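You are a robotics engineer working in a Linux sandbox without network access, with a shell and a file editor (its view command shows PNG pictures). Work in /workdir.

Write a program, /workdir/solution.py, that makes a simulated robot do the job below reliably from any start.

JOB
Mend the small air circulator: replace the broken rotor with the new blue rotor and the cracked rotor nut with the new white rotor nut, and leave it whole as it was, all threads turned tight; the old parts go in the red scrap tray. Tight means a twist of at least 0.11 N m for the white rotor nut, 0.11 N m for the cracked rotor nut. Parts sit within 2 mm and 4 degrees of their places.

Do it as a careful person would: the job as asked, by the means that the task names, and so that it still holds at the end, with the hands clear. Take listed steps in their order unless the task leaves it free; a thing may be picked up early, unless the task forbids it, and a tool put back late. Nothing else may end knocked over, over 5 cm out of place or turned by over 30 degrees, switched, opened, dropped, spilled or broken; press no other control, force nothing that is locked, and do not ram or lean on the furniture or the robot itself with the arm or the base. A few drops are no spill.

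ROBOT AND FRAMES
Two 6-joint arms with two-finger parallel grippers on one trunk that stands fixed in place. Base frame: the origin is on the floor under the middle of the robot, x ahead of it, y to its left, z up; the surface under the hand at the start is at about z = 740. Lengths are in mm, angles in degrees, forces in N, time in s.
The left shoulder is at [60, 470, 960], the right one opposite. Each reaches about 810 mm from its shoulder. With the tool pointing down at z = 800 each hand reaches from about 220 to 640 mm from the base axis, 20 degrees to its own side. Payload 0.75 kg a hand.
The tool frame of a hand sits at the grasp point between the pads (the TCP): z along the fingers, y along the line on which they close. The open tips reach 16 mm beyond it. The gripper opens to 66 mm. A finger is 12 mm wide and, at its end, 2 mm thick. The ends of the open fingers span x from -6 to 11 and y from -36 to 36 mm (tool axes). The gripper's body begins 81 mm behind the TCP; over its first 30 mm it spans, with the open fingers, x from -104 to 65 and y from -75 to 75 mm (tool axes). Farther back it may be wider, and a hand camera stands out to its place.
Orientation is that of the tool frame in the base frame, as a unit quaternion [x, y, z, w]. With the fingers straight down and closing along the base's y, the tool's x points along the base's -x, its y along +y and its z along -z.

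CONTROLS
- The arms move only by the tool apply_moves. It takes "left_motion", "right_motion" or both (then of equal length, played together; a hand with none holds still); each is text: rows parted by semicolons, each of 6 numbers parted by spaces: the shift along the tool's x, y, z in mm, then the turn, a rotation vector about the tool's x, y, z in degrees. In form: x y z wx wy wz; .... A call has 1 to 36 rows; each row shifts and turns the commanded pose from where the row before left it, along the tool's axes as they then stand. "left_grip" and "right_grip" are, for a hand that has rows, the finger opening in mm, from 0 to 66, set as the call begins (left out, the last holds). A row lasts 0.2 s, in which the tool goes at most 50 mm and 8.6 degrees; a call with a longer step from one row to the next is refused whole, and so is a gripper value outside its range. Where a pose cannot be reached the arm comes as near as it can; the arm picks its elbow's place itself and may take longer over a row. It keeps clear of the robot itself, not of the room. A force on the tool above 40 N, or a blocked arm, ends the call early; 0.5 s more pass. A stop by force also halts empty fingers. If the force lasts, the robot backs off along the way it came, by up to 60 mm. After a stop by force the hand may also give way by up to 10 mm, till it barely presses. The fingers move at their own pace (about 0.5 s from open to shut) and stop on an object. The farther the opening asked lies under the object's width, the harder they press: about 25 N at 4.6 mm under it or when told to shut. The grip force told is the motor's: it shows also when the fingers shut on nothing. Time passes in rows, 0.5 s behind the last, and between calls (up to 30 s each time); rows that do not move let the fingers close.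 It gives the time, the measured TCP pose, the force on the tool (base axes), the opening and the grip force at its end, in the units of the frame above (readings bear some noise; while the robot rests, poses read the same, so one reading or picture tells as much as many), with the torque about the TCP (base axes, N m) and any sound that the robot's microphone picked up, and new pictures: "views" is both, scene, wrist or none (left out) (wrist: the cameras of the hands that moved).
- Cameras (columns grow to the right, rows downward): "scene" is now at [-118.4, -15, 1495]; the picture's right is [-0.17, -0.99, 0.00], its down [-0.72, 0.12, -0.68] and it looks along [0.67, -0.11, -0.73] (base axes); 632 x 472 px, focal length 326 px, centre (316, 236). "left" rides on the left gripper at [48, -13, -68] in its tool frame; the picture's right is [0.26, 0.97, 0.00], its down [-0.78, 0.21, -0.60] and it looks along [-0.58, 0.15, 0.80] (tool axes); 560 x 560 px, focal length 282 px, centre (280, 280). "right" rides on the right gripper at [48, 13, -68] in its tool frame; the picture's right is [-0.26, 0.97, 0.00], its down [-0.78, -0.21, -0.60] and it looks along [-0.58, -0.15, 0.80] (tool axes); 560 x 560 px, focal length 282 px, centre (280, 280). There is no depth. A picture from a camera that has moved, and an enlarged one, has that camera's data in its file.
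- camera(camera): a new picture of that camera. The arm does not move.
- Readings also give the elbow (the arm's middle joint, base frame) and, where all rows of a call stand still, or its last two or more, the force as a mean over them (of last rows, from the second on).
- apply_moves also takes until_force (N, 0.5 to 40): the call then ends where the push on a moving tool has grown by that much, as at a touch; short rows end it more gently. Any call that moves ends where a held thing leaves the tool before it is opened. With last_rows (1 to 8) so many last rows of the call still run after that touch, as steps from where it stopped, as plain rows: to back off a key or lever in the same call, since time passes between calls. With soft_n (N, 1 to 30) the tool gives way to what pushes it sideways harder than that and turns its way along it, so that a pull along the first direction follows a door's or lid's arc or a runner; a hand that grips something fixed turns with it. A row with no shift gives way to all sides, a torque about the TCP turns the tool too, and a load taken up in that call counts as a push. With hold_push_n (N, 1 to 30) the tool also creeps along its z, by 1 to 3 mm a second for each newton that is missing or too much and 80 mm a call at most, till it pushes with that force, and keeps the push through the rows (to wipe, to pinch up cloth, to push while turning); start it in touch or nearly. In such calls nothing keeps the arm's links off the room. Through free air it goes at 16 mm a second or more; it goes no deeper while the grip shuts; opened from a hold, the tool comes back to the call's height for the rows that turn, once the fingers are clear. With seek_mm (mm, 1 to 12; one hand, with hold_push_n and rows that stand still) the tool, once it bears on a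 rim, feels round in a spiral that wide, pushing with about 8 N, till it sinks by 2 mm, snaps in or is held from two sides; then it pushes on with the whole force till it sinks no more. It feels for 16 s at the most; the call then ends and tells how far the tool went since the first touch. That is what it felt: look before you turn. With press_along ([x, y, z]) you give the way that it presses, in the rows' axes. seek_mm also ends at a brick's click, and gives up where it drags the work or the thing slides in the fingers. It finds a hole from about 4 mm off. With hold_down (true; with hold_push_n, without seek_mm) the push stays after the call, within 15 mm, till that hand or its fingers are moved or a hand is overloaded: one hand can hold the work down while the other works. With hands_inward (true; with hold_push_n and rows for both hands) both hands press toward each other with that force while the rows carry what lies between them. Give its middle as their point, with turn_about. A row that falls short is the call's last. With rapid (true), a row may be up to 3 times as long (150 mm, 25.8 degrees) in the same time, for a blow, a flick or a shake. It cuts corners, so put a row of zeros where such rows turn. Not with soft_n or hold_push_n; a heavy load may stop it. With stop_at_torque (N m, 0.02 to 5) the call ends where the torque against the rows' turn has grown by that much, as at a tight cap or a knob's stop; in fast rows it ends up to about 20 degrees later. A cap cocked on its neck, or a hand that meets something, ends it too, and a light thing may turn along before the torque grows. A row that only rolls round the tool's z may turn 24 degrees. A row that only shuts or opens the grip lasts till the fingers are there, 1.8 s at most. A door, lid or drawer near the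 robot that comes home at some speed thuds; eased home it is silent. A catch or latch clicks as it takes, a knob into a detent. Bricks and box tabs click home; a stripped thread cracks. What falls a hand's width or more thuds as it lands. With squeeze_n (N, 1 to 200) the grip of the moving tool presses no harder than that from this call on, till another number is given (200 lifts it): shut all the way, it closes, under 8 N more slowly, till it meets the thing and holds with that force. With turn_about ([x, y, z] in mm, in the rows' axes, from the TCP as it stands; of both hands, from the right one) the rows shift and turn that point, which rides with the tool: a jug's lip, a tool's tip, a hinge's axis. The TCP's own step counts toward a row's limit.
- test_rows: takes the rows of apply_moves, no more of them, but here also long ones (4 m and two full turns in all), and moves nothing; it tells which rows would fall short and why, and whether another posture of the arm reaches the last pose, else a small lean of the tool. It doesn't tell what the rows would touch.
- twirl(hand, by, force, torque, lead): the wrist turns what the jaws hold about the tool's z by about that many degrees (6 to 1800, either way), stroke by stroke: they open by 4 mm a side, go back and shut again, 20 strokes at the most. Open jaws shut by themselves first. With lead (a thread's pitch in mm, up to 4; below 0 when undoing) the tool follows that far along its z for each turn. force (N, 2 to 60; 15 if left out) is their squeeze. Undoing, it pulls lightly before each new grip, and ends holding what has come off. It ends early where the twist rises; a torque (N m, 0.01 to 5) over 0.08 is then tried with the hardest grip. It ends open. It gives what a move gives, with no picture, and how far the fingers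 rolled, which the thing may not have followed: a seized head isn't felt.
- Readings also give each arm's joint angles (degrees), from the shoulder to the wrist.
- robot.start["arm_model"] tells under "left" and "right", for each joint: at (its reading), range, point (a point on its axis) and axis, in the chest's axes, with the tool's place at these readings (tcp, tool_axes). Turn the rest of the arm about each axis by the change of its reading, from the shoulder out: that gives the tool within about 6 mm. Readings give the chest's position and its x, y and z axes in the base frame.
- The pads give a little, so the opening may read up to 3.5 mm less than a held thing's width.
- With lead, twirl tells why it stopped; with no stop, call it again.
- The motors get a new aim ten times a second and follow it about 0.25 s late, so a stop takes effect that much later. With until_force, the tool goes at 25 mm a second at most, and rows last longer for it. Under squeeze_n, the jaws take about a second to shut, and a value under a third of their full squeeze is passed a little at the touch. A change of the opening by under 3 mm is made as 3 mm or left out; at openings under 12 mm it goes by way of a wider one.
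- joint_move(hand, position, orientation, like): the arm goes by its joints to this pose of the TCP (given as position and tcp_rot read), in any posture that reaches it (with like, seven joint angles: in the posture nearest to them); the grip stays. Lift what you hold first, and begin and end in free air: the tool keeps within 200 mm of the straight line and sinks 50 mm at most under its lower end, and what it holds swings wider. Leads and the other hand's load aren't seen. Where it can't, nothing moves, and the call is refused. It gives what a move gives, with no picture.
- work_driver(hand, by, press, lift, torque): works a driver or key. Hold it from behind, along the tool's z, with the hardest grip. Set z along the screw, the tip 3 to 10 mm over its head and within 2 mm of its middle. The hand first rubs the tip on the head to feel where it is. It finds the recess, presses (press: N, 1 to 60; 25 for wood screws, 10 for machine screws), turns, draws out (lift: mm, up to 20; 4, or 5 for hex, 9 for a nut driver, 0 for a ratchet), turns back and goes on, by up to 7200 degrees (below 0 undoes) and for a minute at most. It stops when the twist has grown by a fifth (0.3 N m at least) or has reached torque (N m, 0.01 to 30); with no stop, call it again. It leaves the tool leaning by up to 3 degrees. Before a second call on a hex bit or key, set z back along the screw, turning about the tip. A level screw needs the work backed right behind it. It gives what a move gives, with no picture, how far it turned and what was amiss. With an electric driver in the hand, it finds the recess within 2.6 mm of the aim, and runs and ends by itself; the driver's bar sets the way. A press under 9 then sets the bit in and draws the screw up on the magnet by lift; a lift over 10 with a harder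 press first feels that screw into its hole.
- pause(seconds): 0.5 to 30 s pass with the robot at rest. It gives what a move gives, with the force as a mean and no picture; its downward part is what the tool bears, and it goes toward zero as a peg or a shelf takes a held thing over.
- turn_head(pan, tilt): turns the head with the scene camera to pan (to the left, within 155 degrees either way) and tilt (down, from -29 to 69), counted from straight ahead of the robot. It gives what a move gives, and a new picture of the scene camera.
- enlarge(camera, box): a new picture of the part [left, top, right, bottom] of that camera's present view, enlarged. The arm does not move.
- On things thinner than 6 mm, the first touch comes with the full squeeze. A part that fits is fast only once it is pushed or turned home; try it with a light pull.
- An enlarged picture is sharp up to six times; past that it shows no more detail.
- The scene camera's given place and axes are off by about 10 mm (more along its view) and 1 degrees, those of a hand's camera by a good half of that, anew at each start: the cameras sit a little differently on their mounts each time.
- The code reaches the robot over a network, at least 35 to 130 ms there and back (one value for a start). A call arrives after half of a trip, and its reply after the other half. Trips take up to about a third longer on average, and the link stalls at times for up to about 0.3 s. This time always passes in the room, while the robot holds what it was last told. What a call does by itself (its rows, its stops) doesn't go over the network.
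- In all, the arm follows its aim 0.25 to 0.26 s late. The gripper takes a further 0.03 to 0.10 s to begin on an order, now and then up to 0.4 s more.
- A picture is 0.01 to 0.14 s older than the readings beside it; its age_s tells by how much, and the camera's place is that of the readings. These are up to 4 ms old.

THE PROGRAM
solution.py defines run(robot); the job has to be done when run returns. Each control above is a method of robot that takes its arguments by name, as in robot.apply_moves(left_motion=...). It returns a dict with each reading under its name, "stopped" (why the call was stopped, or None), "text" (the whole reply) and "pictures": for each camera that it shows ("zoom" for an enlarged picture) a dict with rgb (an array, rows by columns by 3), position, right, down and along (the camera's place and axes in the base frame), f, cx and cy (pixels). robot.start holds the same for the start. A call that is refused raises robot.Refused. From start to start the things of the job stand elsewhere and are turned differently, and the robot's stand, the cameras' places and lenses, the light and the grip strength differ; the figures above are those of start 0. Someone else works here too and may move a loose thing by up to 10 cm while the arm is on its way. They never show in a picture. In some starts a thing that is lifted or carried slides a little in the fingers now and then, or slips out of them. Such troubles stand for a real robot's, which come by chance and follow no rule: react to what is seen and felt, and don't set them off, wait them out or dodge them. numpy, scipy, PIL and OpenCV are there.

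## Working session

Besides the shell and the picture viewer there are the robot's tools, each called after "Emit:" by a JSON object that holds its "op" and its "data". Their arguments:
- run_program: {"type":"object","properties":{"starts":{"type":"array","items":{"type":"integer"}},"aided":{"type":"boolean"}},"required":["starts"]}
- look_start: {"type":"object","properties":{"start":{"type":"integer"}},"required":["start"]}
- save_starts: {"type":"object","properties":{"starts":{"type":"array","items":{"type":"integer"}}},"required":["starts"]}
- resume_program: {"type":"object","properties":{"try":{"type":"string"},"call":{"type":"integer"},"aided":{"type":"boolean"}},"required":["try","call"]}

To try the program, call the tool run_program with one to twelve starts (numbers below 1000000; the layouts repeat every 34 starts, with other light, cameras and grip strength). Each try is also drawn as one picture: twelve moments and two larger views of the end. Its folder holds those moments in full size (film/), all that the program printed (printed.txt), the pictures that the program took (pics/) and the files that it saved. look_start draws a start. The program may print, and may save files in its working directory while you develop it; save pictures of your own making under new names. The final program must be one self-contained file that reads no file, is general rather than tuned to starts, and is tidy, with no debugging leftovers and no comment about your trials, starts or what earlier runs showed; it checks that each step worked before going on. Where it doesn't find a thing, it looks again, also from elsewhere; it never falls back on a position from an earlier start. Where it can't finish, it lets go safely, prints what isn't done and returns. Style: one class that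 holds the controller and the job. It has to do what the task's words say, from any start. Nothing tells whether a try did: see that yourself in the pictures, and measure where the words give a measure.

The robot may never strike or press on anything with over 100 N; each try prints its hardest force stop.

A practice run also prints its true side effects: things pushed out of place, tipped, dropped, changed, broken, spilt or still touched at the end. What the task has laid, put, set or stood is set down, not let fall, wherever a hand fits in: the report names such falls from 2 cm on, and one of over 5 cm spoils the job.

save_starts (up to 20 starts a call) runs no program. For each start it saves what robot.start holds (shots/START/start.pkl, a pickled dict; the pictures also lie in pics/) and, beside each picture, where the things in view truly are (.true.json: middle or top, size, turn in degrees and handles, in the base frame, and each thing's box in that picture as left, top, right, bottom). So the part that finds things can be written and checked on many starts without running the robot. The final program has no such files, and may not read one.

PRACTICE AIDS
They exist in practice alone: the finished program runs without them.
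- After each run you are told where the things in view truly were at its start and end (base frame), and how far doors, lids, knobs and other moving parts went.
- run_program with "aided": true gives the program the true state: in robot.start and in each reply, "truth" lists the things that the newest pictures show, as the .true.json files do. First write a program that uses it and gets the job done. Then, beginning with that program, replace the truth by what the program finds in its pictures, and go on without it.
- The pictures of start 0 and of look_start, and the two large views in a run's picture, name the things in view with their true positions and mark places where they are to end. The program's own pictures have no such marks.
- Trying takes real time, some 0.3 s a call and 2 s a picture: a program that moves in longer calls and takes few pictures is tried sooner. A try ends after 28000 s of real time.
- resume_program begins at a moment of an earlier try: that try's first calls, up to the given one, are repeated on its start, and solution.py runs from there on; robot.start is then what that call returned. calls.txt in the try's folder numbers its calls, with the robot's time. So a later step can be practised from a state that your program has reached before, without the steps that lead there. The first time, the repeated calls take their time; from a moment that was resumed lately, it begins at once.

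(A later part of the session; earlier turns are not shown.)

Emit:
{"op": "run_program", "data": {"starts": [0,2,4,9,11,14], "aided": true}}

```text
start 0: the program ran to its end; ended at 206 s after 129 calls; force stops 0; side effects: sf pin1 on the floor; picture: runs/059_start0/film.png
truly, at the start (base frame, mm): blue rotor middle [520.0, -61.0, 763.0], turned -90.0 degrees; front guard middle [470.0, -235.0, 864.0], turned -90.0 degrees; white rotor nut middle [326.0, -233.0, 758.0], turned 18.0 degrees; guard pin middle [470.0, -143.0, 854.0], turned -90.0 degrees; guard pin middle [470.0, -327.0, 854.0], turned -90.0 degrees; broken rotor middle [463.0, -238.0, 835.0], turned -90.0 degrees; cracked rotor nut middle [470.0, -235.0, 858.0], turned -90.0 degrees; red scrap tray top [450.0, 119.0, 753.0], turned -90.0 degrees; small fan body middle [470.0, -235.0, 804.0], turned -90.0 degrees; red scrap tray middle [450.0, 119.0, 760.0], turned -90.0 degrees; fan parts board middle [450.0, -170.0, 750.0], turned -90.0 degrees
truly, at the end (base frame, mm): blue rotor middle [520.0, -61.0, 763.0], turned -90.0 degrees; front guard middle [470.0, -234.0, 864.0], turned -90.0 degrees; white rotor nut middle [326.0, -233.0, 758.0], turned 18.0 degrees; guard pin middle [470.0, -143.0, 854.0], turned -90.0 degrees; guard pin middle [-903.0, -776.0, 7.0], turned 82.0 degrees; broken rotor middle [463.0, -238.0, 835.0], turned -90.0 degrees; red scrap tray top [450.0, 119.0, 753.0], turned -90.0 degrees; small fan body middle [470.0, -235.0, 804.0], turned -90.0 degrees; fan parts board middle [450.0, -170.0, 750.0], turned -90.0 degrees; red scrap tray middle [450.0, 119.0, 760.0], turned -90.0 degrees

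start 2: the program ran to its end; ended at 702 s after 578 calls; force stops 0; side effects: none; picture: runs/059_start2/film.png
truly, at the start (base frame, mm): blue rotor middle [520.0, -11.0, 763.0], turned -90.0 degrees; front guard middle [470.0, -185.0, 864.0], turned -90.0 degrees; white rotor nut middle [290.0, -371.0, 758.0], turned 149.0 degrees; guard pin middle [470.0, -93.0, 854.0], turned -90.0 degrees; guard pin middle [470.0, -277.0, 854.0], turned -90.0 degrees; broken rotor middle [463.0, -188.0, 835.0], turned -90.0 degrees; cracked rotor nut middle [470.0, -185.0, 858.0], turned -90.0 degrees; red scrap tray top [450.0, 169.0, 753.0], turned -90.0 degrees; red scrap tray middle [450.0, 169.0, 760.0], turned -90.0 degrees; small fan body middle [470.0, -185.0, 804.0], turned -90.0 degrees; fan parts board middle [450.0, -120.0, 750.0], turned -90.0 degrees; small air circulator leaflet middle [743.0, -48.0, 873.0], turned -94.0 degrees
truly, at the end (base frame, mm): blue rotor middle [520.0, -11.0, 763.0], turned -90.0 degrees; front guard middle [470.0, -185.0, 864.0], turned -90.0 degrees; white rotor nut middle [290.0, -370.0, 758.0], turned 149.0 degrees; guard pin middle [470.0, -93.0, 854.0], turned -90.0 degrees; guard pin middle [340.0, -429.0, 762.0], turned 32.0 degrees; broken rotor middle [463.0, -188.0, 835.0], turned -90.0 degrees; red scrap tray top [450.0, 169.0, 753.0], turned -90.0 degrees; small fan body middle [470.0, -185.0, 804.0], turned -90.0 degrees; fan parts board middle [450.0, -119.0, 750.0], turned -90.0 degrees; red scrap tray middle [450.0, 169.0, 760.0], turned -90.0 degrees

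start 4: the program ran to its end; ended at 433 s after 322 calls; force stops 1, the hardest at 40 N; side effects: none; picture: runs/059_start4/film.png
truly, at the start (base frame, mm): blue rotor middle [570.0, -61.0, 763.0], turned -90.0 degrees; front guard middle [520.0, -235.0, 864.0], turned -90.0 degrees; white rotor nut middle [428.0, -437.0, 758.0], turned -89.0 degrees; guard pin middle [520.0, -327.0, 854.0], turned -90.0 degrees; broken rotor middle [513.0, -238.0, 835.0], turned -90.0 degrees; cracked rotor nut middle [520.0, -235.0, 858.0], turned -90.0 degrees; red scrap tray top [500.0, 119.0, 753.0], turned -90.0 degrees; red scrap tray middle [500.0, 119.0, 760.0], turned -90.0 degrees; small fan body middle [520.0, -235.0, 804.0], turned -90.0 degrees; fan parts board middle [500.0, -170.0, 750.0], turned -90.0 degrees
truly, at the end (base frame, mm): blue rotor middle [570.0, -61.0, 763.0], turned -90.0 degrees; front guard middle [519.0, -235.0, 864.0], turned -90.0 degrees; white rotor nut middle [428.0, -437.0, 758.0], turned -89.0 degrees; guard pin middle [390.0, -480.0, 762.0], turned -43.0 degrees; broken rotor middle [513.0, -238.0, 835.0], turned -90.0 degrees; red scrap tray top [500.0, 119.0, 753.0], turned -90.0 degrees; small fan body middle [520.0, -235.0, 804.0], turned -90.0 degrees; fan parts board middle [500.0, -170.0, 750.0], turned -90.0 degrees

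start 9: the program ran to its end; ended at 317 s after 239 calls; force stops 1, the hardest at 118 N; side effects: none; picture: runs/059_start9/film.png
truly, at the start (base frame, mm): blue rotor middle [470.0, -11.0, 763.0], turned -90.0 degrees; front guard middle [420.0, -185.0, 864.0], turned -90.0 degrees; white rotor nut middle [427.0, -346.0, 758.0], turned 66.0 degrees; guard pin middle [420.0, -93.0, 854.0], turned -90.0 degrees; guard pin middle [420.0, -277.0, 854.0], turned -90.0 degrees; broken rotor middle [413.0, -188.0, 835.0], turned -90.0 degrees; red scrap tray top [400.0, 169.0, 753.0], turned -90.0 degrees; small fan body middle [420.0, -185.0, 804.0], turned -90.0 degrees; fan parts board middle [400.0, -120.0, 750.0], turned -90.0 degrees; red scrap tray middle [400.0, 169.0, 760.0], turned -90.0 degrees; small air circulator leaflet middle [708.0, -196.0, 873.0], turned -97.0 degrees
truly, at the end (base frame, mm): blue rotor middle [462.0, -19.0, 763.0], turned -93.0 degrees; front guard middle [410.0, -192.0, 864.0], turned -88.0 degrees; white rotor nut middle [412.0, -350.0, 758.0], turned 69.0 degrees; guard pin middle [406.0, -100.0, 854.0], turned -88.0 degrees; guard pin middle [325.0, -441.0, 756.0], turned -90.0 degrees; broken rotor middle [402.0, -195.0, 835.0], turned -87.0 degrees; red scrap tray top [394.0, 170.0, 753.0], turned -90.0 degrees; small fan body middle [409.0, -192.0, 804.0], turned -88.0 degrees; fan parts board middle [397.0, -146.0, 750.0], turned -87.0 degrees; red scrap tray middle [394.0, 170.0, 760.0], turned -90.0 degrees

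start 11: the program ran to its end; ended at 261 s after 174 calls; force stops 1, the hardest at 124 N; side effects: sf body was pushed out of place; picture: runs/059_start11/film.png
truly, at the start (base frame, mm): blue rotor middle [371.0, 56.0, 763.0], turned 97.0 degrees; front guard middle [420.0, -135.0, 864.0], turned -90.0 degrees; white rotor nut middle [273.0, -216.0, 758.0], turned -54.0 degrees; guard pin middle [420.0, -43.0, 854.0], turned -90.0 degrees; guard pin middle [420.0, -227.0, 854.0], turned -90.0 degrees; broken rotor middle [413.0, -138.0, 835.0], turned -90.0 degrees; cracked rotor nut middle [420.0, -135.0, 858.0], turned -90.0 degrees; red scrap tray top [400.0, 219.0, 753.0], turned -90.0 degrees; fan parts board middle [400.0, -70.0, 750.0], turned -90.0 degrees; small fan body middle [420.0, -135.0, 804.0], turned -90.0 degrees; red scrap tray middle [400.0, 219.0, 760.0], turned -90.0 degrees; small air circulator leaflet middle [714.0, -107.0, 873.0], turned -92.0 degrees
truly, at the end (base frame, mm): blue rotor middle [366.0, -18.0, 763.0], turned 115.0 degrees; front guard middle [432.0, -205.0, 864.0], turned -60.0 degrees; white rotor nut middle [520.0, -485.0, 752.0], turned 74.0 degrees; guard pin middle [385.0, -125.0, 854.0], turned -60.0 degrees; guard pin middle [274.0, -380.0, 761.0], turned 103.0 degrees; broken rotor middle [425.0, -209.0, 835.0], turned -87.0 degrees; cracked rotor nut middle [432.0, -205.0, 858.0], turned -59.0 degrees; red scrap tray top [386.0, 173.0, 753.0], turned -73.0 degrees; small fan body middle [432.0, -205.0, 804.0], turned -60.0 degrees; fan parts board middle [412.0, -73.0, 750.0], turned -90.0 degrees; red scrap tray middle [386.0, 173.0, 760.0], turned -73.0 degrees

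start 14: the program ran to its end; ended at 211 s after 134 calls; force stops 0; side effects: none; picture: runs/059_start14/film.png
truly, at the start (base frame, mm): blue rotor middle [470.0, -61.0, 763.0], turned -90.0 degrees; front guard middle [420.0, -235.0, 864.0], turned -90.0 degrees; white rotor nut middle [383.0, -407.0, 758.0], turned 135.0 degrees; guard pin middle [420.0, -143.0, 854.0], turned -90.0 degrees; guard pin middle [420.0, -327.0, 854.0], turned -90.0 degrees; broken rotor middle [413.0, -238.0, 835.0], turned -90.0 degrees; red scrap tray top [400.0, 119.0, 753.0], turned -90.0 degrees; fan parts board middle [400.0, -170.0, 750.0], turned -90.0 degrees; small fan body middle [420.0, -235.0, 804.0], turned -90.0 degrees; red scrap tray middle [400.0, 119.0, 760.0], turned -90.0 degrees
truly, at the end (base frame, mm): blue rotor middle [470.0, -61.0, 763.0], turned -90.0 degrees; front guard middle [420.0, -235.0, 864.0], turned -90.0 degrees; white rotor nut middle [383.0, -407.0, 758.0], turned 135.0 degrees; guard pin middle [420.0, -143.0, 854.0], turned -90.0 degrees; guard pin middle [290.0, -480.0, 762.0], turned -79.0 degrees; broken rotor middle [413.0, -238.0, 835.0], turned -90.0 degrees; red scrap tray top [400.0, 119.0, 753.0], turned -90.0 degrees; small fan body middle [420.0, -235.0, 804.0], turned -90.0 degrees; fan parts board middle [400.0, -170.0, 750.0], turned -90.0 degrees; red scrap tray middle [400.0, 119.0, 760.0], turned -90.0 degrees
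```

```bash
cd /workdir; for d in runs/059_*; do echo $d $(grep -c ^cyc $d/out.txt); grep -e ^cyc -e GLI -e STOP -e Error -e While $d/out.txt | sed 's/  */ /g; s/\[ /[/g' | tail -3 | cut -c1-170; done
```

```text
runs/059_start0 3
cyc 1 low 18.5 g 14.3 14.3 drop 14.7 [-2. 0. 3.] [-2. 1. 10.] [-2. 0. 3.] [-1. 0. 0.] dy 38.0 
cyc 2 low 17.8 g 0.0 0.0 drop 769.0 [-239. -210. -726.] [-1239. -296. -745.] [-1239. -296. -745.] [-1243. -296. -755.] dy 138.0 
GLITCH 2
runs/059_start11 7
 STOP 172 apply_moves stopped in row 1 (right hand): the force on the tool passed its limit at 124 N (the readings are from after th
cyc 6 low 17.4 g 18.9 18.9 drop 24.9 [2. 6. 4.] [-16. 0. -1.] [-16. 0. -1.] [-16. 0. -1.] dy 182.0 stopped in row 1 (ri 
GLITCH 6
runs/059_start14 2
 STOP 117 apply_moves stopped in row 3 (right hand): the held thing left the tool; the commanded pose is now the measured one
cyc 1 low 18.2 g 13.8 13.8 drop 13.7 [0. 0. 5.] [1. 2. 11.] [0. 1. 3.] [0. 0. 0.] dy 7.0 
GLITCH 1
runs/059_start2 40
cyc 37 low 20.1 g 15.2 15.2 drop 19.0 [0. 0. 1.] [-1. 0. 5.] [-1. 0. 1.] [-1. 0. 0.] dy -2.0 
cyc 38 low 20.0 g 15.2 15.2 drop 19.3 [0. 0. 1.] [-1. 0. 5.] [-1. 0. 2.] [0. 0. 0.] dy 3.0 
cyc 39 low 20.4 g 15.6 15.6 drop 20.0 [0. 1. 1.] [0. 0. 6.] [0. 0. 2.] [0. 1. 0.] dy 0.0 
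runs/059_start4 16
 STOP 320 apply_moves stopped in row 1 (right hand): the force on the tool passed its limit at 40 N (the readings are from after the
cyc 15 low 17.3 g 14.6 17.3 drop 25.6 [1. 0. 4.] [0. -1. 2.] [0. -1. 2.] [0. 0. 0.] dy 38.0 stopped in row 1 (ri 
GLITCH 15
runs/059_start9 14
 STOP 237 apply_moves stopped in row 1 (right hand): the force on the tool passed its limit at 118 N (the readings are from after th
cyc 13 low 17.4 g 48.1 48.1 drop 29.6 [36. -12. -6.] [35. -11. -6.] [35. -11. -6.] [35. -11. -6.] dy -21.0 stopped in row 1 (ri 
GLITCH 13
```

```bash
cd /workdir && wc -l src/* && cat src/head* && cat src/motion*
```

```text
  235 src/head.py
  484 src/job.py
  284 src/motion.py
  253 src/parts.py
  304 src/vision.py
 1560 total
"""Mend the small air circulator: exchange its rotor and rotor nut, and close it again.

Places are given in the work frame: its origin is on the parts board under the fan's
shaft, its axes run along the board's edges. Each arm is calibrated against the fan
with its own camera, and every part is measured in the hand before it is fitted.
"""
from functools import partial
from types import SimpleNamespace

import cv2
import numpy as np
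from numpy.linalg import inv, norm
from scipy.spatial.transform import Rotation

# The arms: the six joints in use, their friction and sag (degrees) and stiffness (N mm / degree).
JOINTS = [0, 1, 3, 4, 5, 6]
FRICTION = np.array([0.25, 0.55, 0.55, 0.1, 0.15, 0.25])
SAG = np.array([0, -0.92, -0.6, 0, 0, 0])
SAG_PER_REACH = np.array([0, -0.0027, -0.0005, 0, 0, 0])
STIFFNESS = np.array([750, 4600, 3950, 180, 650, 180])
# Calibration: the camera on the hand (6), the joint offsets (6) and the arm's mount (6).
FIT_SPREAD = np.array([6, 6, 6, 0.7, 0.7, 0.7, 1, 1, 1, 3, 3, 3, 18, 18, 8, 1, 1, 1])
VIEW_NOISE = np.array([0.2, 0.2, 0.2, 0.06, 0.06, 0.06])
BOARD_HEIGHT = 749
HOVER = 35
UP = np.array([0.0, 0.0, 1.0])

# Colours, as weights on the white-balanced red, green and blue, and on the redness regardless of shade.
WHITE = np.array([1, 1, 1, 0]) / 3
DARK = -WHITE
ORANGE = np.array([1.0, 0, -1, 0])
BLUE = -ORANGE
TEAL = np.array([-1.0, 1, 0, 0])
YELLOW = np.array([0, 1.0, -1, 0])
RED = np.array([0, 0, 0, 1.0])
ANY = np.zeros(4)

# The hand, in the tool's frame: one finger's edges and hull (from its pad), and corners of the body.
FINGER_EDGES = np.array([[[8.35, 1.18, 15.88], [13.77, 11.19, -9.43]],
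                         [[5.95, 0.35, 16.42], [-1.98, 0.12, 15.69]],
                         [[-1.5, 0.16, 15.85], [-15.85, 3.72, -27.81]]])
FINGER_HULL = np.array([[-3, -0.3, 17.5], [9.5, -0.3, 17.5], [10, 4, 17.5], [-24, 4, -50], [27, 6, -50],
                        [27, 55, -45], [-24, 55, -45]])
FINGER_CORNERS = np.array([[11, 3, 16], [-6, 3, 16], [14, 12, -10], [20, 25, -35], [-18, 25, -35]])
BODY_CORNERS = np.array([[x, y, -81] for x in (-30, -10, 10, 30) for y in (35, 55, 75)]
                        + [[x, y, -81] for x in (-65, -85, -106) for y in (8, 25)])
CAMERA_CORNERS = np.array([[x, y, z] for x in (-11, 11) for y in (-11, 11) for z in (0, -18)])

# The work place. Bulk is given as upright cylinders: x, y, radius, top.
BOARD = np.array([[-183.8, -308.8], [143.8, 438.8]])
HOLDERS = np.array([[-130.0, -185, 0], [-130, -245, 0]])
TRAY = (129, 80)
GUARD_REST = np.array([-20.0, -420, -9])
LUGS = np.array([[0.0, -92, 0], [0, 92, 0]])
FAN_BULK = np.array([[0, 0, 83, 101], [0, -92, 12, 108], [0, 92, 12, 108], [-90, 0, 12, 85], [90, 0, 12, 85]])

THREAD_PITCH, THREAD_LENGTH, TIGHT = 1.0, 6.1, 0.11
STROKE = 135
EASY_REACH = 556

# Outlooks for calibrating: the place looked at, heading from the arm's bearing, lean, distance.
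RIGHT_OUTLOOKS = [(60 * UP, 0, 20, 200), (60 * UP, 70, 20, 150), (60 * UP, -70, 20, 150),
                  (136 * UP, -70, 5, 55), (136 * UP, 70, 5, 55), (136 * UP, 0, 30, 55),
                  (HOLDERS[1], 0, 5, 55), (HOLDERS[1], 70, 0, 55), (HOLDERS[1], -70, 0, 55)]
LEFT_OUTLOOKS = [(np.array([-60, 100, 60.0]), 0, 20, 200), (60 * UP, 0, 35, 200), (np.array([-60, 100, 60.0]), 40, 15, 150),
                 (136 * UP, 0, 45, 60)]

# Turned parts, as (radius, height) over their foot, and the corners of one rotor blade.
PIN = [(1.56, 0), (2.82, 2.1), (2.82, 11), (7, 11), (7, 21.3), (8.5, 21.3), (8.5, 23), (5, 24.5)]
NUT = [(12.6, 0), (12.6, 12.9), (10, 16.3), (4, 17.8)]
BLADE = np.array([[u, v, 9.1 + 0.33 * v] for u, v in
                  [(24, -10.1), (46.3, -18.6), (60, -10.75), (62.5, 7.7), (51, 22.3), (24, 12.2)]])


def frame(position=(0, 0, 0), rotation=np.eye(3)):
    pose = np.eye(4)
    pose[:3, :3] = rotation
    pose[:3, 3] = position
    return pose


def spin(degrees):
    return cv2.Rodrigues(np.radians(np.asarray(degrees, float)))[0]


def nudge(step):
    """The pose for a shift in mm and a rotation vector in degrees."""
    return frame(step[:3], spin(step[3:6]))


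def step_of(pose):
    return np.r_[pose[:3, 3], Rotation.from_matrix(pose[:3, :3]).as_rotvec(degrees=True)]


def carry(pose, points):
    return np.asarray(points, float) @ pose[:3, :3].T + pose[:3, 3]


def bearing(vector):
    return np.degrees(np.arctan2(vector[1], vector[0]))


def along(heading):
    return np.array([np.cos(np.radians(heading)), np.sin(np.radians(heading)), 0])


def aim(position, heading, lean=0):
    """A tool pose with the fingers down, leaning and looking toward the heading."""
    return frame(position, spin([0, 0, heading]) @ spin([0, -lean, 0]) @ np.diag([-1.0, 1, -1]))


def shifted(pose, shift):
    return frame(shift) @ pose


def upright(place, turn=0):
    return frame(place, spin(turn * UP))


def turn_of(pose):
    return bearing(pose[:3, 0])


def wrapped(angle):
    return (angle + 180) % 360 - 180


def mirrored(points):
    return np.vstack([points, points * [1, -1, 1]])


def slopes(function, x):
    """The value of a function and its numerical Jacobian."""
    value = function(x)
    return value, np.array([(function(x + 1e-3 * unit) - value) / 1e-3 for unit in np.eye(len(x))]).T


def contrast(inner, outer, colours):
    """By how much the inner samples have more of these colours; for ANY, by how much they differ at all."""
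    change = inner - outer
    return np.where(colours.any(-1), (change * colours).sum(-1), norm(change * (1.7 * WHITE + 1.5 * RED), axis=-1))


# An outline has one row for each edge point: place, tangent, outward direction, colour inside.
def ring(centre, radius, colour, count=32):
    angles = np.arange(count) * 2 * np.pi / count
    out = np.c_[np.cos(angles), np.sin(angles), np.zeros(count)]
    return np.c_[centre + radius * out, np.cross(UP, out), out, np.tile(colour, (count, 1))]


def edge(start, end, out, colour, count):
    start, end = np.asarray(start, float), np.asarray(end, float)
    places = start + np.outer((np.arange(count) + 0.5) / count, end - start)
    return np.c_[places, np.tile(np.r_[(end - start) / norm(end - start), out, colour], (count, 1))]


def rectangle(centre, halves, colour, count):
    rows = []
    for k in range(4):
        out = along(90 * k)
        middle, side = centre + out * halves[k % 2], np.cross(UP, out) * halves[1 - k % 2] * 0.82
        rows.append(edge(middle - side, middle + side, out, colour, count))
    return np.vstack(rows)


def placed(pose, outline):
    rotation = pose[:3, :3].T
    return np.c_[carry(pose, outline[:, :3]), outline[:, 3:6] @ rotation, outline[:, 6:9] @ rotation, outline[:, 9:]]


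def far_side(outline, eye):
    return outline[((outline[:, :3] - eye) * outline[:, 6:9]).sum(1) > 0]


def silhouette(profile, colour, eye):
    """The outline of an upright turned part as seen from the eye."""
    profile = np.array(profile, float)
    rows = [ring(UP * height, radius, colour, int(16 + 2 * radius)) for radius, height in profile]
    for (r0, z0), (r1, z1) in zip(profile, profile[1:]):
        cosine = (r0 + (r1 - r0) * (eye[2] - z0) / max(z1 - z0, 1e-3)) / max(norm(eye[:2]), 1e-3)
        for side in (1, -1) if z1 - z0 > 2 and abs(cosine) < 0.98 else ():
            out = along(bearing(eye) + side * np.degrees(np.arccos(cosine)))
            rows.append(edge(out * r0 + UP * z0, out * r1 + UP * z1, out, colour, int(z1 - z0)))
    rows = np.vstack(rows)
    heights = np.union1d(profile[:, 1], np.arange(profile[0, 1], profile[-1, 1], 0.5))
    rays = rows[:, :3] - eye
    crossings = eye[:2] + rays[:, None, :2] * ((heights - eye[2]) / rays[:, 2:])[..., None]
    return rows[(norm(crossings, axis=2) > np.interp(heights, profile[:, 1], profile[:, 0]) - 0.03).all(1)]


def rotor_outline(colour, eye):
    """Five blades, less what the hub hides of them, and the bore."""
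    blade = np.vstack([edge(a, b, np.cross(b - a, UP) / norm(b - a), colour, int(norm(b - a) / 3.5))
                       for a, b in zip(BLADE, BLADE[1:])])
    rows = np.vstack([placed(upright(0, 72 * k), blade) for k in range(5)])
    rays = rows[:, :3] - eye
    rows = rows[norm(eye[:2] + rays[:, :2] * (28 - eye[2]) / rays[:, 2:], axis=1) > 19]
    return np.vstack([rows, ring(28 * UP, 3.05, DARK - 0.5 * colour, 24)])


def rim_outline(height, bore, reach=101):
    """The outer edge of the fan's or the guard's rim, with the ends and holes of both lugs."""
    rim = ring(height * UP, 82, WHITE, 120)
    rows = [rim[np.abs(rim[:, 0]) > 14]]
    for lug in LUGS:
        end = lug * reach / 92 + height * UP
        rows += [ring(lug + height * UP, bore, DARK, 20), edge(end - [7, 0, 0], end + [7, 0, 0], lug / 92, WHITE, 5)]
    return np.vstack(rows)


def holder_outline(eye):
    return np.vstack([ring(12 * UP, 3.3, DARK, 24), rectangle(12 * UP, (11.06, 11.06), ORANGE + WHITE, 10)])


def tray_outline(eye):
    return rectangle(14 * UP, TRAY, RED, 20)


class Setback(Exception):
    """A step of the job did not work."""


class Mender:
    """The controller of both arms, and the job."""

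    def __init__(self, robot):
        self.robot = robot
        self.now = robot.start
        self.origin = np.array([0.0, 0.0, BOARD_HEIGHT])
        self.arms = [self.make_arm("left", 1), self.make_arm("right", -1)]
        self.left, self.right = self.arms
        self.greys, self.head_error, self.twists = {}, np.eye(4), []
        self.sound = self.stop = ""
        self.make_parts()

    # ------------------------------------------------------------------ kinematics

    def make_arm(self, name, side):
        model = self.now["arm_model"][name]
        axes, points = np.array(model["axis"])[JOINTS], np.array(model["point"])[JOINTS]
        shoulder = np.r_[points[0, :2], points[1, 2]]
        tool_axes = Rotation.from_matrix(np.transpose(model["tool_axes"])).as_matrix()
        lens = Rotation.from_euler("ZYX", [90 - side * 14.87, 0, -36.62], degrees=True).as_matrix()
        arm = SimpleNamespace(
            name=name, side=side, at=np.array(model["at"])[JOINTS], limits=np.array(model["range"])[JOINTS],
            axes=axes / norm(axes, axis=1)[:, None], points=points - shoulder,
            shoulder=shoulder + np.round(self.now["chest position"]),
            tool=frame(model["tcp"] - shoulder, tool_axes), lens=frame([47.7, -side * 13.5, -68.4], lens),
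            fit=np.zeros(18), doubt=np.diag(FIT_SPREAD ** 2), views=[], sag=SAG.copy(), friction=FRICTION.copy(),
            wound=0, held=None, in_step=False)
        self.read_arm(arm)
        arm.command = self.aim_for(arm, arm.q)
        return arm

    @staticmethod
    def forward(arm, q, jacobian=False):
        """The tool's pose from the shoulder; on request also its change for each degree of a joint."""
        pose, axes, points = np.eye(4), [], []
        for axis, point, turn in zip(arm.axes, arm.points, q - arm.at):
            axes.append(pose[:3, :3] @ axis)
            points.append(carry(pose, point))
            rotation = spin(axis * turn)
            pose = pose @ frame(point - rotation @ point, rotation)
        pose = pose @ arm.tool
        if jacobian:
            return pose, np.vstack([np.radians(np.cross(axes, pose[:3, 3] - points)).T, np.transpose(axes)])
        return pose

    def inverse(self, arm, goal, q):
        for _ in range(40):
            pose, jacobian = self.forward(arm, q, True)
            error = np.r_[goal[:3, 3] - pose[:3, 3], step_of(goal @ inv(pose))[3:]]
            change = np.linalg.solve(jacobian, error)
            largest = np.abs(change).max()
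            q = q + change * min(1, 15 / (largest + 1e-9))
            q[2] = max(q[2], 12)
            if largest < 0.01:
                return q
        return None

    def read_arm(self, arm):
        """Take the joints from the last reply; the tool's position refines their rounded readings."""
        angles = np.array(self.now[arm.name + "_joint angles"])[JOINTS]
        pose, jacobian = self.forward(arm, angles, True)
        miss = self.now[arm.name + "_position"] - arm.shoulder - pose[:3, 3]
        arm.q = angles + jacobian[:3].T @ np.linalg.solve(jacobian[:3] @ jacobian[:3].T + 3 * np.eye(3), miss)
        arm.gap = self.now[arm.name + "_finger_gap"]

    def mount(self, arm, fit=None):
        return frame(arm.shoulder - self.origin) @ nudge((arm.fit if fit is None else fit)[12:])

    def tool(self, arm, q=None, fit=None):
        """Where the tool truly is, in the work frame."""
        q, fit = arm.q if q is None else q, arm.fit if fit is None else fit
        return self.mount(arm, fit) @ self.forward(arm, q + fit[6:12])

    @staticmethod
    def lens(arm, fit):
        return shifted(arm.lens, fit[:3]) @ frame(rotation=spin(fit[3:6]))

    def azimuth(self, arm, place):
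        return bearing(place - self.mount(arm)[:3, 3])

    def joints_for(self, arm, pose, spare=0):
        """The joint angles that put the tool at this pose, or None where the arm can't reach so far beyond it."""
        goal = inv(self.mount(arm)) @ pose
        wrist = carry(goal, [0, 0, -200])
        if not 190 + spare < norm(wrist) < 596 - spare:
            return None
        q = np.array([bearing(wrist) * arm.axes[0, 2], 15, 80, 0, 70, 0])
        q[5] = bearing(self.forward(arm, q)[:3, :3].T @ goal[:3, 0]) * np.sign(arm.axes[5] @ arm.tool[:3, 2])
        q = self.inverse(arm, goal, q)
        if q is None:
            return None
        q = q - arm.fit[6:12]
        return q if (q > arm.limits[:, 0] + 4).all() and (q < arm.limits[:, 1] - 4).all() else None

    # ------------------------------------------------------------------ moving

    def call(self, control, **arguments):
        try:
            reply = getattr(self.robot, control)(**arguments)
        except self.robot.Refused as refusal:
            raise Setback("the robot refused a call (%s)" % refusal)
        self.sound = reply.get("heard") or self.sound
        if "left_position" in reply:
            self.now = reply
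            for arm in self.arms:
                self.read_arm(arm)
        return reply

    def aim_for(self, arm, q):
        """The command under which the soft joints would rest at these angles, friction aside."""
        return q + arm.sag + SAG_PER_REACH * (norm(self.forward(arm, q)[:2, 3]) - 450)

    def at_ease(self, arm):
        """The command that neither presses nor moves a joint; the present one where that is near enough."""
        present, neutral = arm.command - arm.wound, self.aim_for(arm, arm.q)
        return np.where(np.abs(present - neutral) < [0.08, 0.15, 0.25, 0.4, 0.15, 0.4], present, neutral)

    def play(self, arm, commands, grip=None, **options):
        """Command these joint angles, one a row. Tells whether all rows ran."""
        if grip is not None:
            options[arm.name + "_grip"] = float(grip)
        for first in range(0, len(commands), 36):
            batch = commands[first:first + 36]
            poses = [self.forward(arm, q) for q in [arm.command, *batch]]
            rows = [" ".join("%.3f" % v for v in step_of(inv(a) @ b)) for a, b in zip(poses, poses[1:])]
            stopped = self.call("apply_moves", **{arm.name + "_motion": ";".join(rows)}, **options)["stopped"]
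            arm.command, self.stop = batch[-1], stopped or ""
            if stopped:
                arm.command, arm.wound, arm.in_step = arm.q, 0, False
            if arm.held and (arm.gap < arm.held.width - 4 or "left the tool" in self.stop):
                self.lose(arm)
            if stopped:
                return False
        return True

    def regain_command(self, arm):
        """Rows only add up, and a stop loses their count; in free air, command an absolute pose again."""
        if not arm.in_step or not arm.held:
            pose = shifted(self.forward(arm, arm.command), arm.shoulder)
            self.call("joint_move", hand=arm.name, position=pose[:3, 3].tolist(),
                      orientation=Rotation.from_matrix(pose[:3, :3]).as_quat().tolist(),
                      like=list(self.now[arm.name + "_joint angles"]))
            arm.in_step = True

    def move(self, arm, pose, pace=22, free=True, **options):
        """Go straight to the pose, leading each joint by its sag and friction. Pace is in mm a row."""
        goal = self.joints_for(arm, pose)
        if goal is None:
            raise Setback("the %s arm can't reach a place it needs" % arm.name)
        start, end = self.forward(arm, arm.q)[:3, 3], self.forward(arm, goal)[:3, 3]
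        length, turn = norm(end - start), np.abs(goal - arm.q).max()
        count = int(max(2, np.sqrt(length * 12 / pace), length / pace, turn / 4) + 0.99)
        path = [arm.q]
        for share in (1 - np.cos(np.pi * np.arange(1, count + 1) / count)) / 2:
            blend = arm.q + share * (goal - arm.q)
            q = self.inverse(arm, frame(start + share * (end - start), self.forward(arm, blend)[:3, :3]), blend)
            path.append(blend if q is None else q)
        return self.follow(arm, path, free, **options)

    def follow(self, arm, path, free=False, wound=0, **options):
        """Run through these joint angles. In free air, learn the arm's sag from where it ends."""
        lead = np.clip(arm.command - arm.wound - self.aim_for(arm, arm.q), -arm.friction, arm.friction)
        commands, arm.wound = [], wound
        for before, q in zip(path, path[1:]):
            lead = np.clip(lead + 8 * (q - before), -arm.friction, arm.friction)
            commands.append(self.aim_for(arm, q) + lead + wound)
        if not self.play(arm, self.spaced(arm, commands, 3 if options.get("rapid") else 1), **options):
            return False
        if free and arm.in_step:
            sure = np.abs(lead) >= arm.friction
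            arm.sag = arm.sag + 0.6 * sure * np.clip(path[-1] - arm.q, -0.8, 0.8) * [0, 1, 1, 0, 0, 0]
        return True

    def spaced(self, arm, commands, haste=1):
        """Put in further rows wherever a step would be too long for one, and two in which the arm comes to rest."""
        rows, last = [], arm.command
        for q in commands:
            step = step_of(inv(self.forward(arm, last)) @ self.forward(arm, q))
            rows.extend(np.linspace(last, q, int(max(norm(step[:3]) / 42, norm(step[3:]) / 7.5) / haste) + 2)[1:])
            last = q
        return rows + [last, last]

    def travel(self, arm, pose, **options):
        """Rise to a safe height, cross over, and come down to the pose."""
        here = self.tool(arm)
        height = (140 if self.guard.state == "fitted" else 118) + 22 + (arm.held.grip + 16 if arm.held else 16)
        if norm((pose - here)[:2, 3]) < 25 and abs(wrapped(turn_of(pose) - turn_of(here))) < 20:
            height = min(height, max(here[2, 3], pose[2, 3]))
        if here[2, 3] < height - 8:
            self.move(arm, self.raised(arm, here, height), free=False)
        self.regain_command(arm)
        stops = [self.raised(arm, pose, height), pose] if pose[2, 3] < height - 8 else [pose]
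        if not all(self.move(arm, stop, **options) for stop in stops):
            raise Setback("the %s arm was stopped on its way" % arm.name)

    def rise(self, arm, distance, **options):
        here = self.tool(arm)
        self.move(arm, self.raised(arm, here, here[2, 3] + distance), free=False, **options)

    def raised(self, arm, pose, height):
        """The pose brought to this height, leaning outward as far as the reach needs."""
        place = np.r_[pose[:2, 3], height]
        hinge = along(self.azimuth(arm, place) - 90)
        for lean in range(0, 41, 2):
            high = frame(place, spin(hinge * lean) @ pose[:3, :3])
            if self.joints_for(arm, high, 4) is not None:
                break
        return high

    def levers(self, arm, point):
        """How far a point on the tool goes for a degree of each joint."""
        pose, jacobian = self.forward(arm, arm.q + arm.fit[6:12], True)
        swing = np.radians(np.cross(jacobian[3:].T, pose[:3, :3] @ point)).T
        return self.mount(arm)[:3, :3] @ (jacobian[:3] + swing)

    def winding(self, arm, point, push):
        """How far each joint's command must lead for the point to push down with this force."""
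        return -push * np.degrees(self.levers(arm, point)[2]) / STIFFNESS

    def creep(self, arm, point, goal, push=0):
        """One fine step of a point on the tool, by waist, shoulder and wrist alone.

        The other joints stay stuck in their friction, so they add no error. Gives the change asked of each joint.
        """
        change = np.zeros(6)
        used = [0, 1, 4]
        change[used] = np.linalg.solve(self.levers(arm, point)[:, used], goal - carry(self.tool(arm), point))
        change *= np.abs(change) > [0.025, 0.06, 1, 1, 0.08, 1]
        command = np.where(change, self.aim_for(arm, arm.q + change) + np.sign(change) * arm.friction, self.at_ease(arm))
        arm.wound = self.winding(arm, point, push)
        self.play(arm, self.spaced(arm, [command + arm.wound]))
        return change

    def slant(self, arm, point):
        """The way that a point on the tool goes as the shoulder alone lifts it by a millimetre."""
        lever = self.levers(arm, point)[:, 1]
        return lever / lever[2]

    def settle(self, arm, point, goal, slack=0.6, tries=10):
        """Bring a point on the tool to the goal in free air, learning what it takes to move each joint either way.

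        A small miss in height is left, if the shoulder alone would lead from there to the goal. Gives the miss.
        """
        for attempt in range(tries + 1):
            miss = carry(self.tool(arm), point) - goal
            left = self.slant(arm, point) * miss[2] * (abs(miss[2]) < 1.4)
            if norm(miss - left) < slack or attempt == tries:
                return miss
            before = arm.q
            asked = self.creep(arm, point, goal + left)
            way, drift = np.sign(asked), (arm.q - before)[2]
            short = way * (before + asked - arm.q)
            short = np.clip(np.where(short > 0.8 * np.abs(asked), np.maximum(short, 0.1), short), -0.5, 0.5)
            arm.sag = arm.sag + 0.35 * short * way
            arm.sag[2] -= (drift + 0.3 * FRICTION[2] * np.sign(drift)) * (abs(drift) > 0.08)
            arm.friction = np.clip(arm.friction + 0.35 * short * [1, 0, 0, 0, 1, 0], FRICTION / 2, FRICTION + 0.3)

    def lower(self, arm, point, level, force, way=UP):
        """Lower a point on the tool to this level in short steps, unless it bears with this force first.

        The shoulder makes each step, and the wrist keeps to the way. Gives the height reached.
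        """
        push, idle = 0, 1.5
        start = place = carry(self.tool(arm), point)
        for _ in range(24):
            step = min(place[2] - level, 2)
            if step < 0.6 or push > force + 4:
                break
            self.creep(arm, point, start + (place - start)[2] * way - step * self.slant(arm, point), push)
            before, place = place, carry(self.tool(arm), point)
            short, borne = step - (before - place)[2], self.now[arm.name + "_wrist_force"][2]
            if short < 0.3 * step:
                idle = min(idle, borne)
            elif short > 0.6 * step and borne > idle + force:
                break
            push += 0.7 * short * max(1, force / 6 * (short > 0))
        return place[2]

    def rock(self, arm, angle):
        """Roll the hand to and fro while it bears on."""
        shares = np.sin(np.linspace(0, 2 * np.pi, 13))
        self.play(arm, [arm.command + np.eye(6)[5] * angle * share for share in shares[1:]])

    def set_grip(self, arm, opening, **options):
        self.play(arm, [arm.command], grip=opening, **options)

    def relax(self, arm):
        """Stop pressing: command the pose that the arm has."""
        command, arm.wound = self.at_ease(arm), 0
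        self.play(arm, self.spaced(arm, [command]))

    def park(self, arm):
        pose = aim(arm.shoulder - self.origin + [260, 0, 30], 0)
        if norm((self.tool(arm) - pose)[:3, 3]) > 40:
            self.travel(arm, pose)
```

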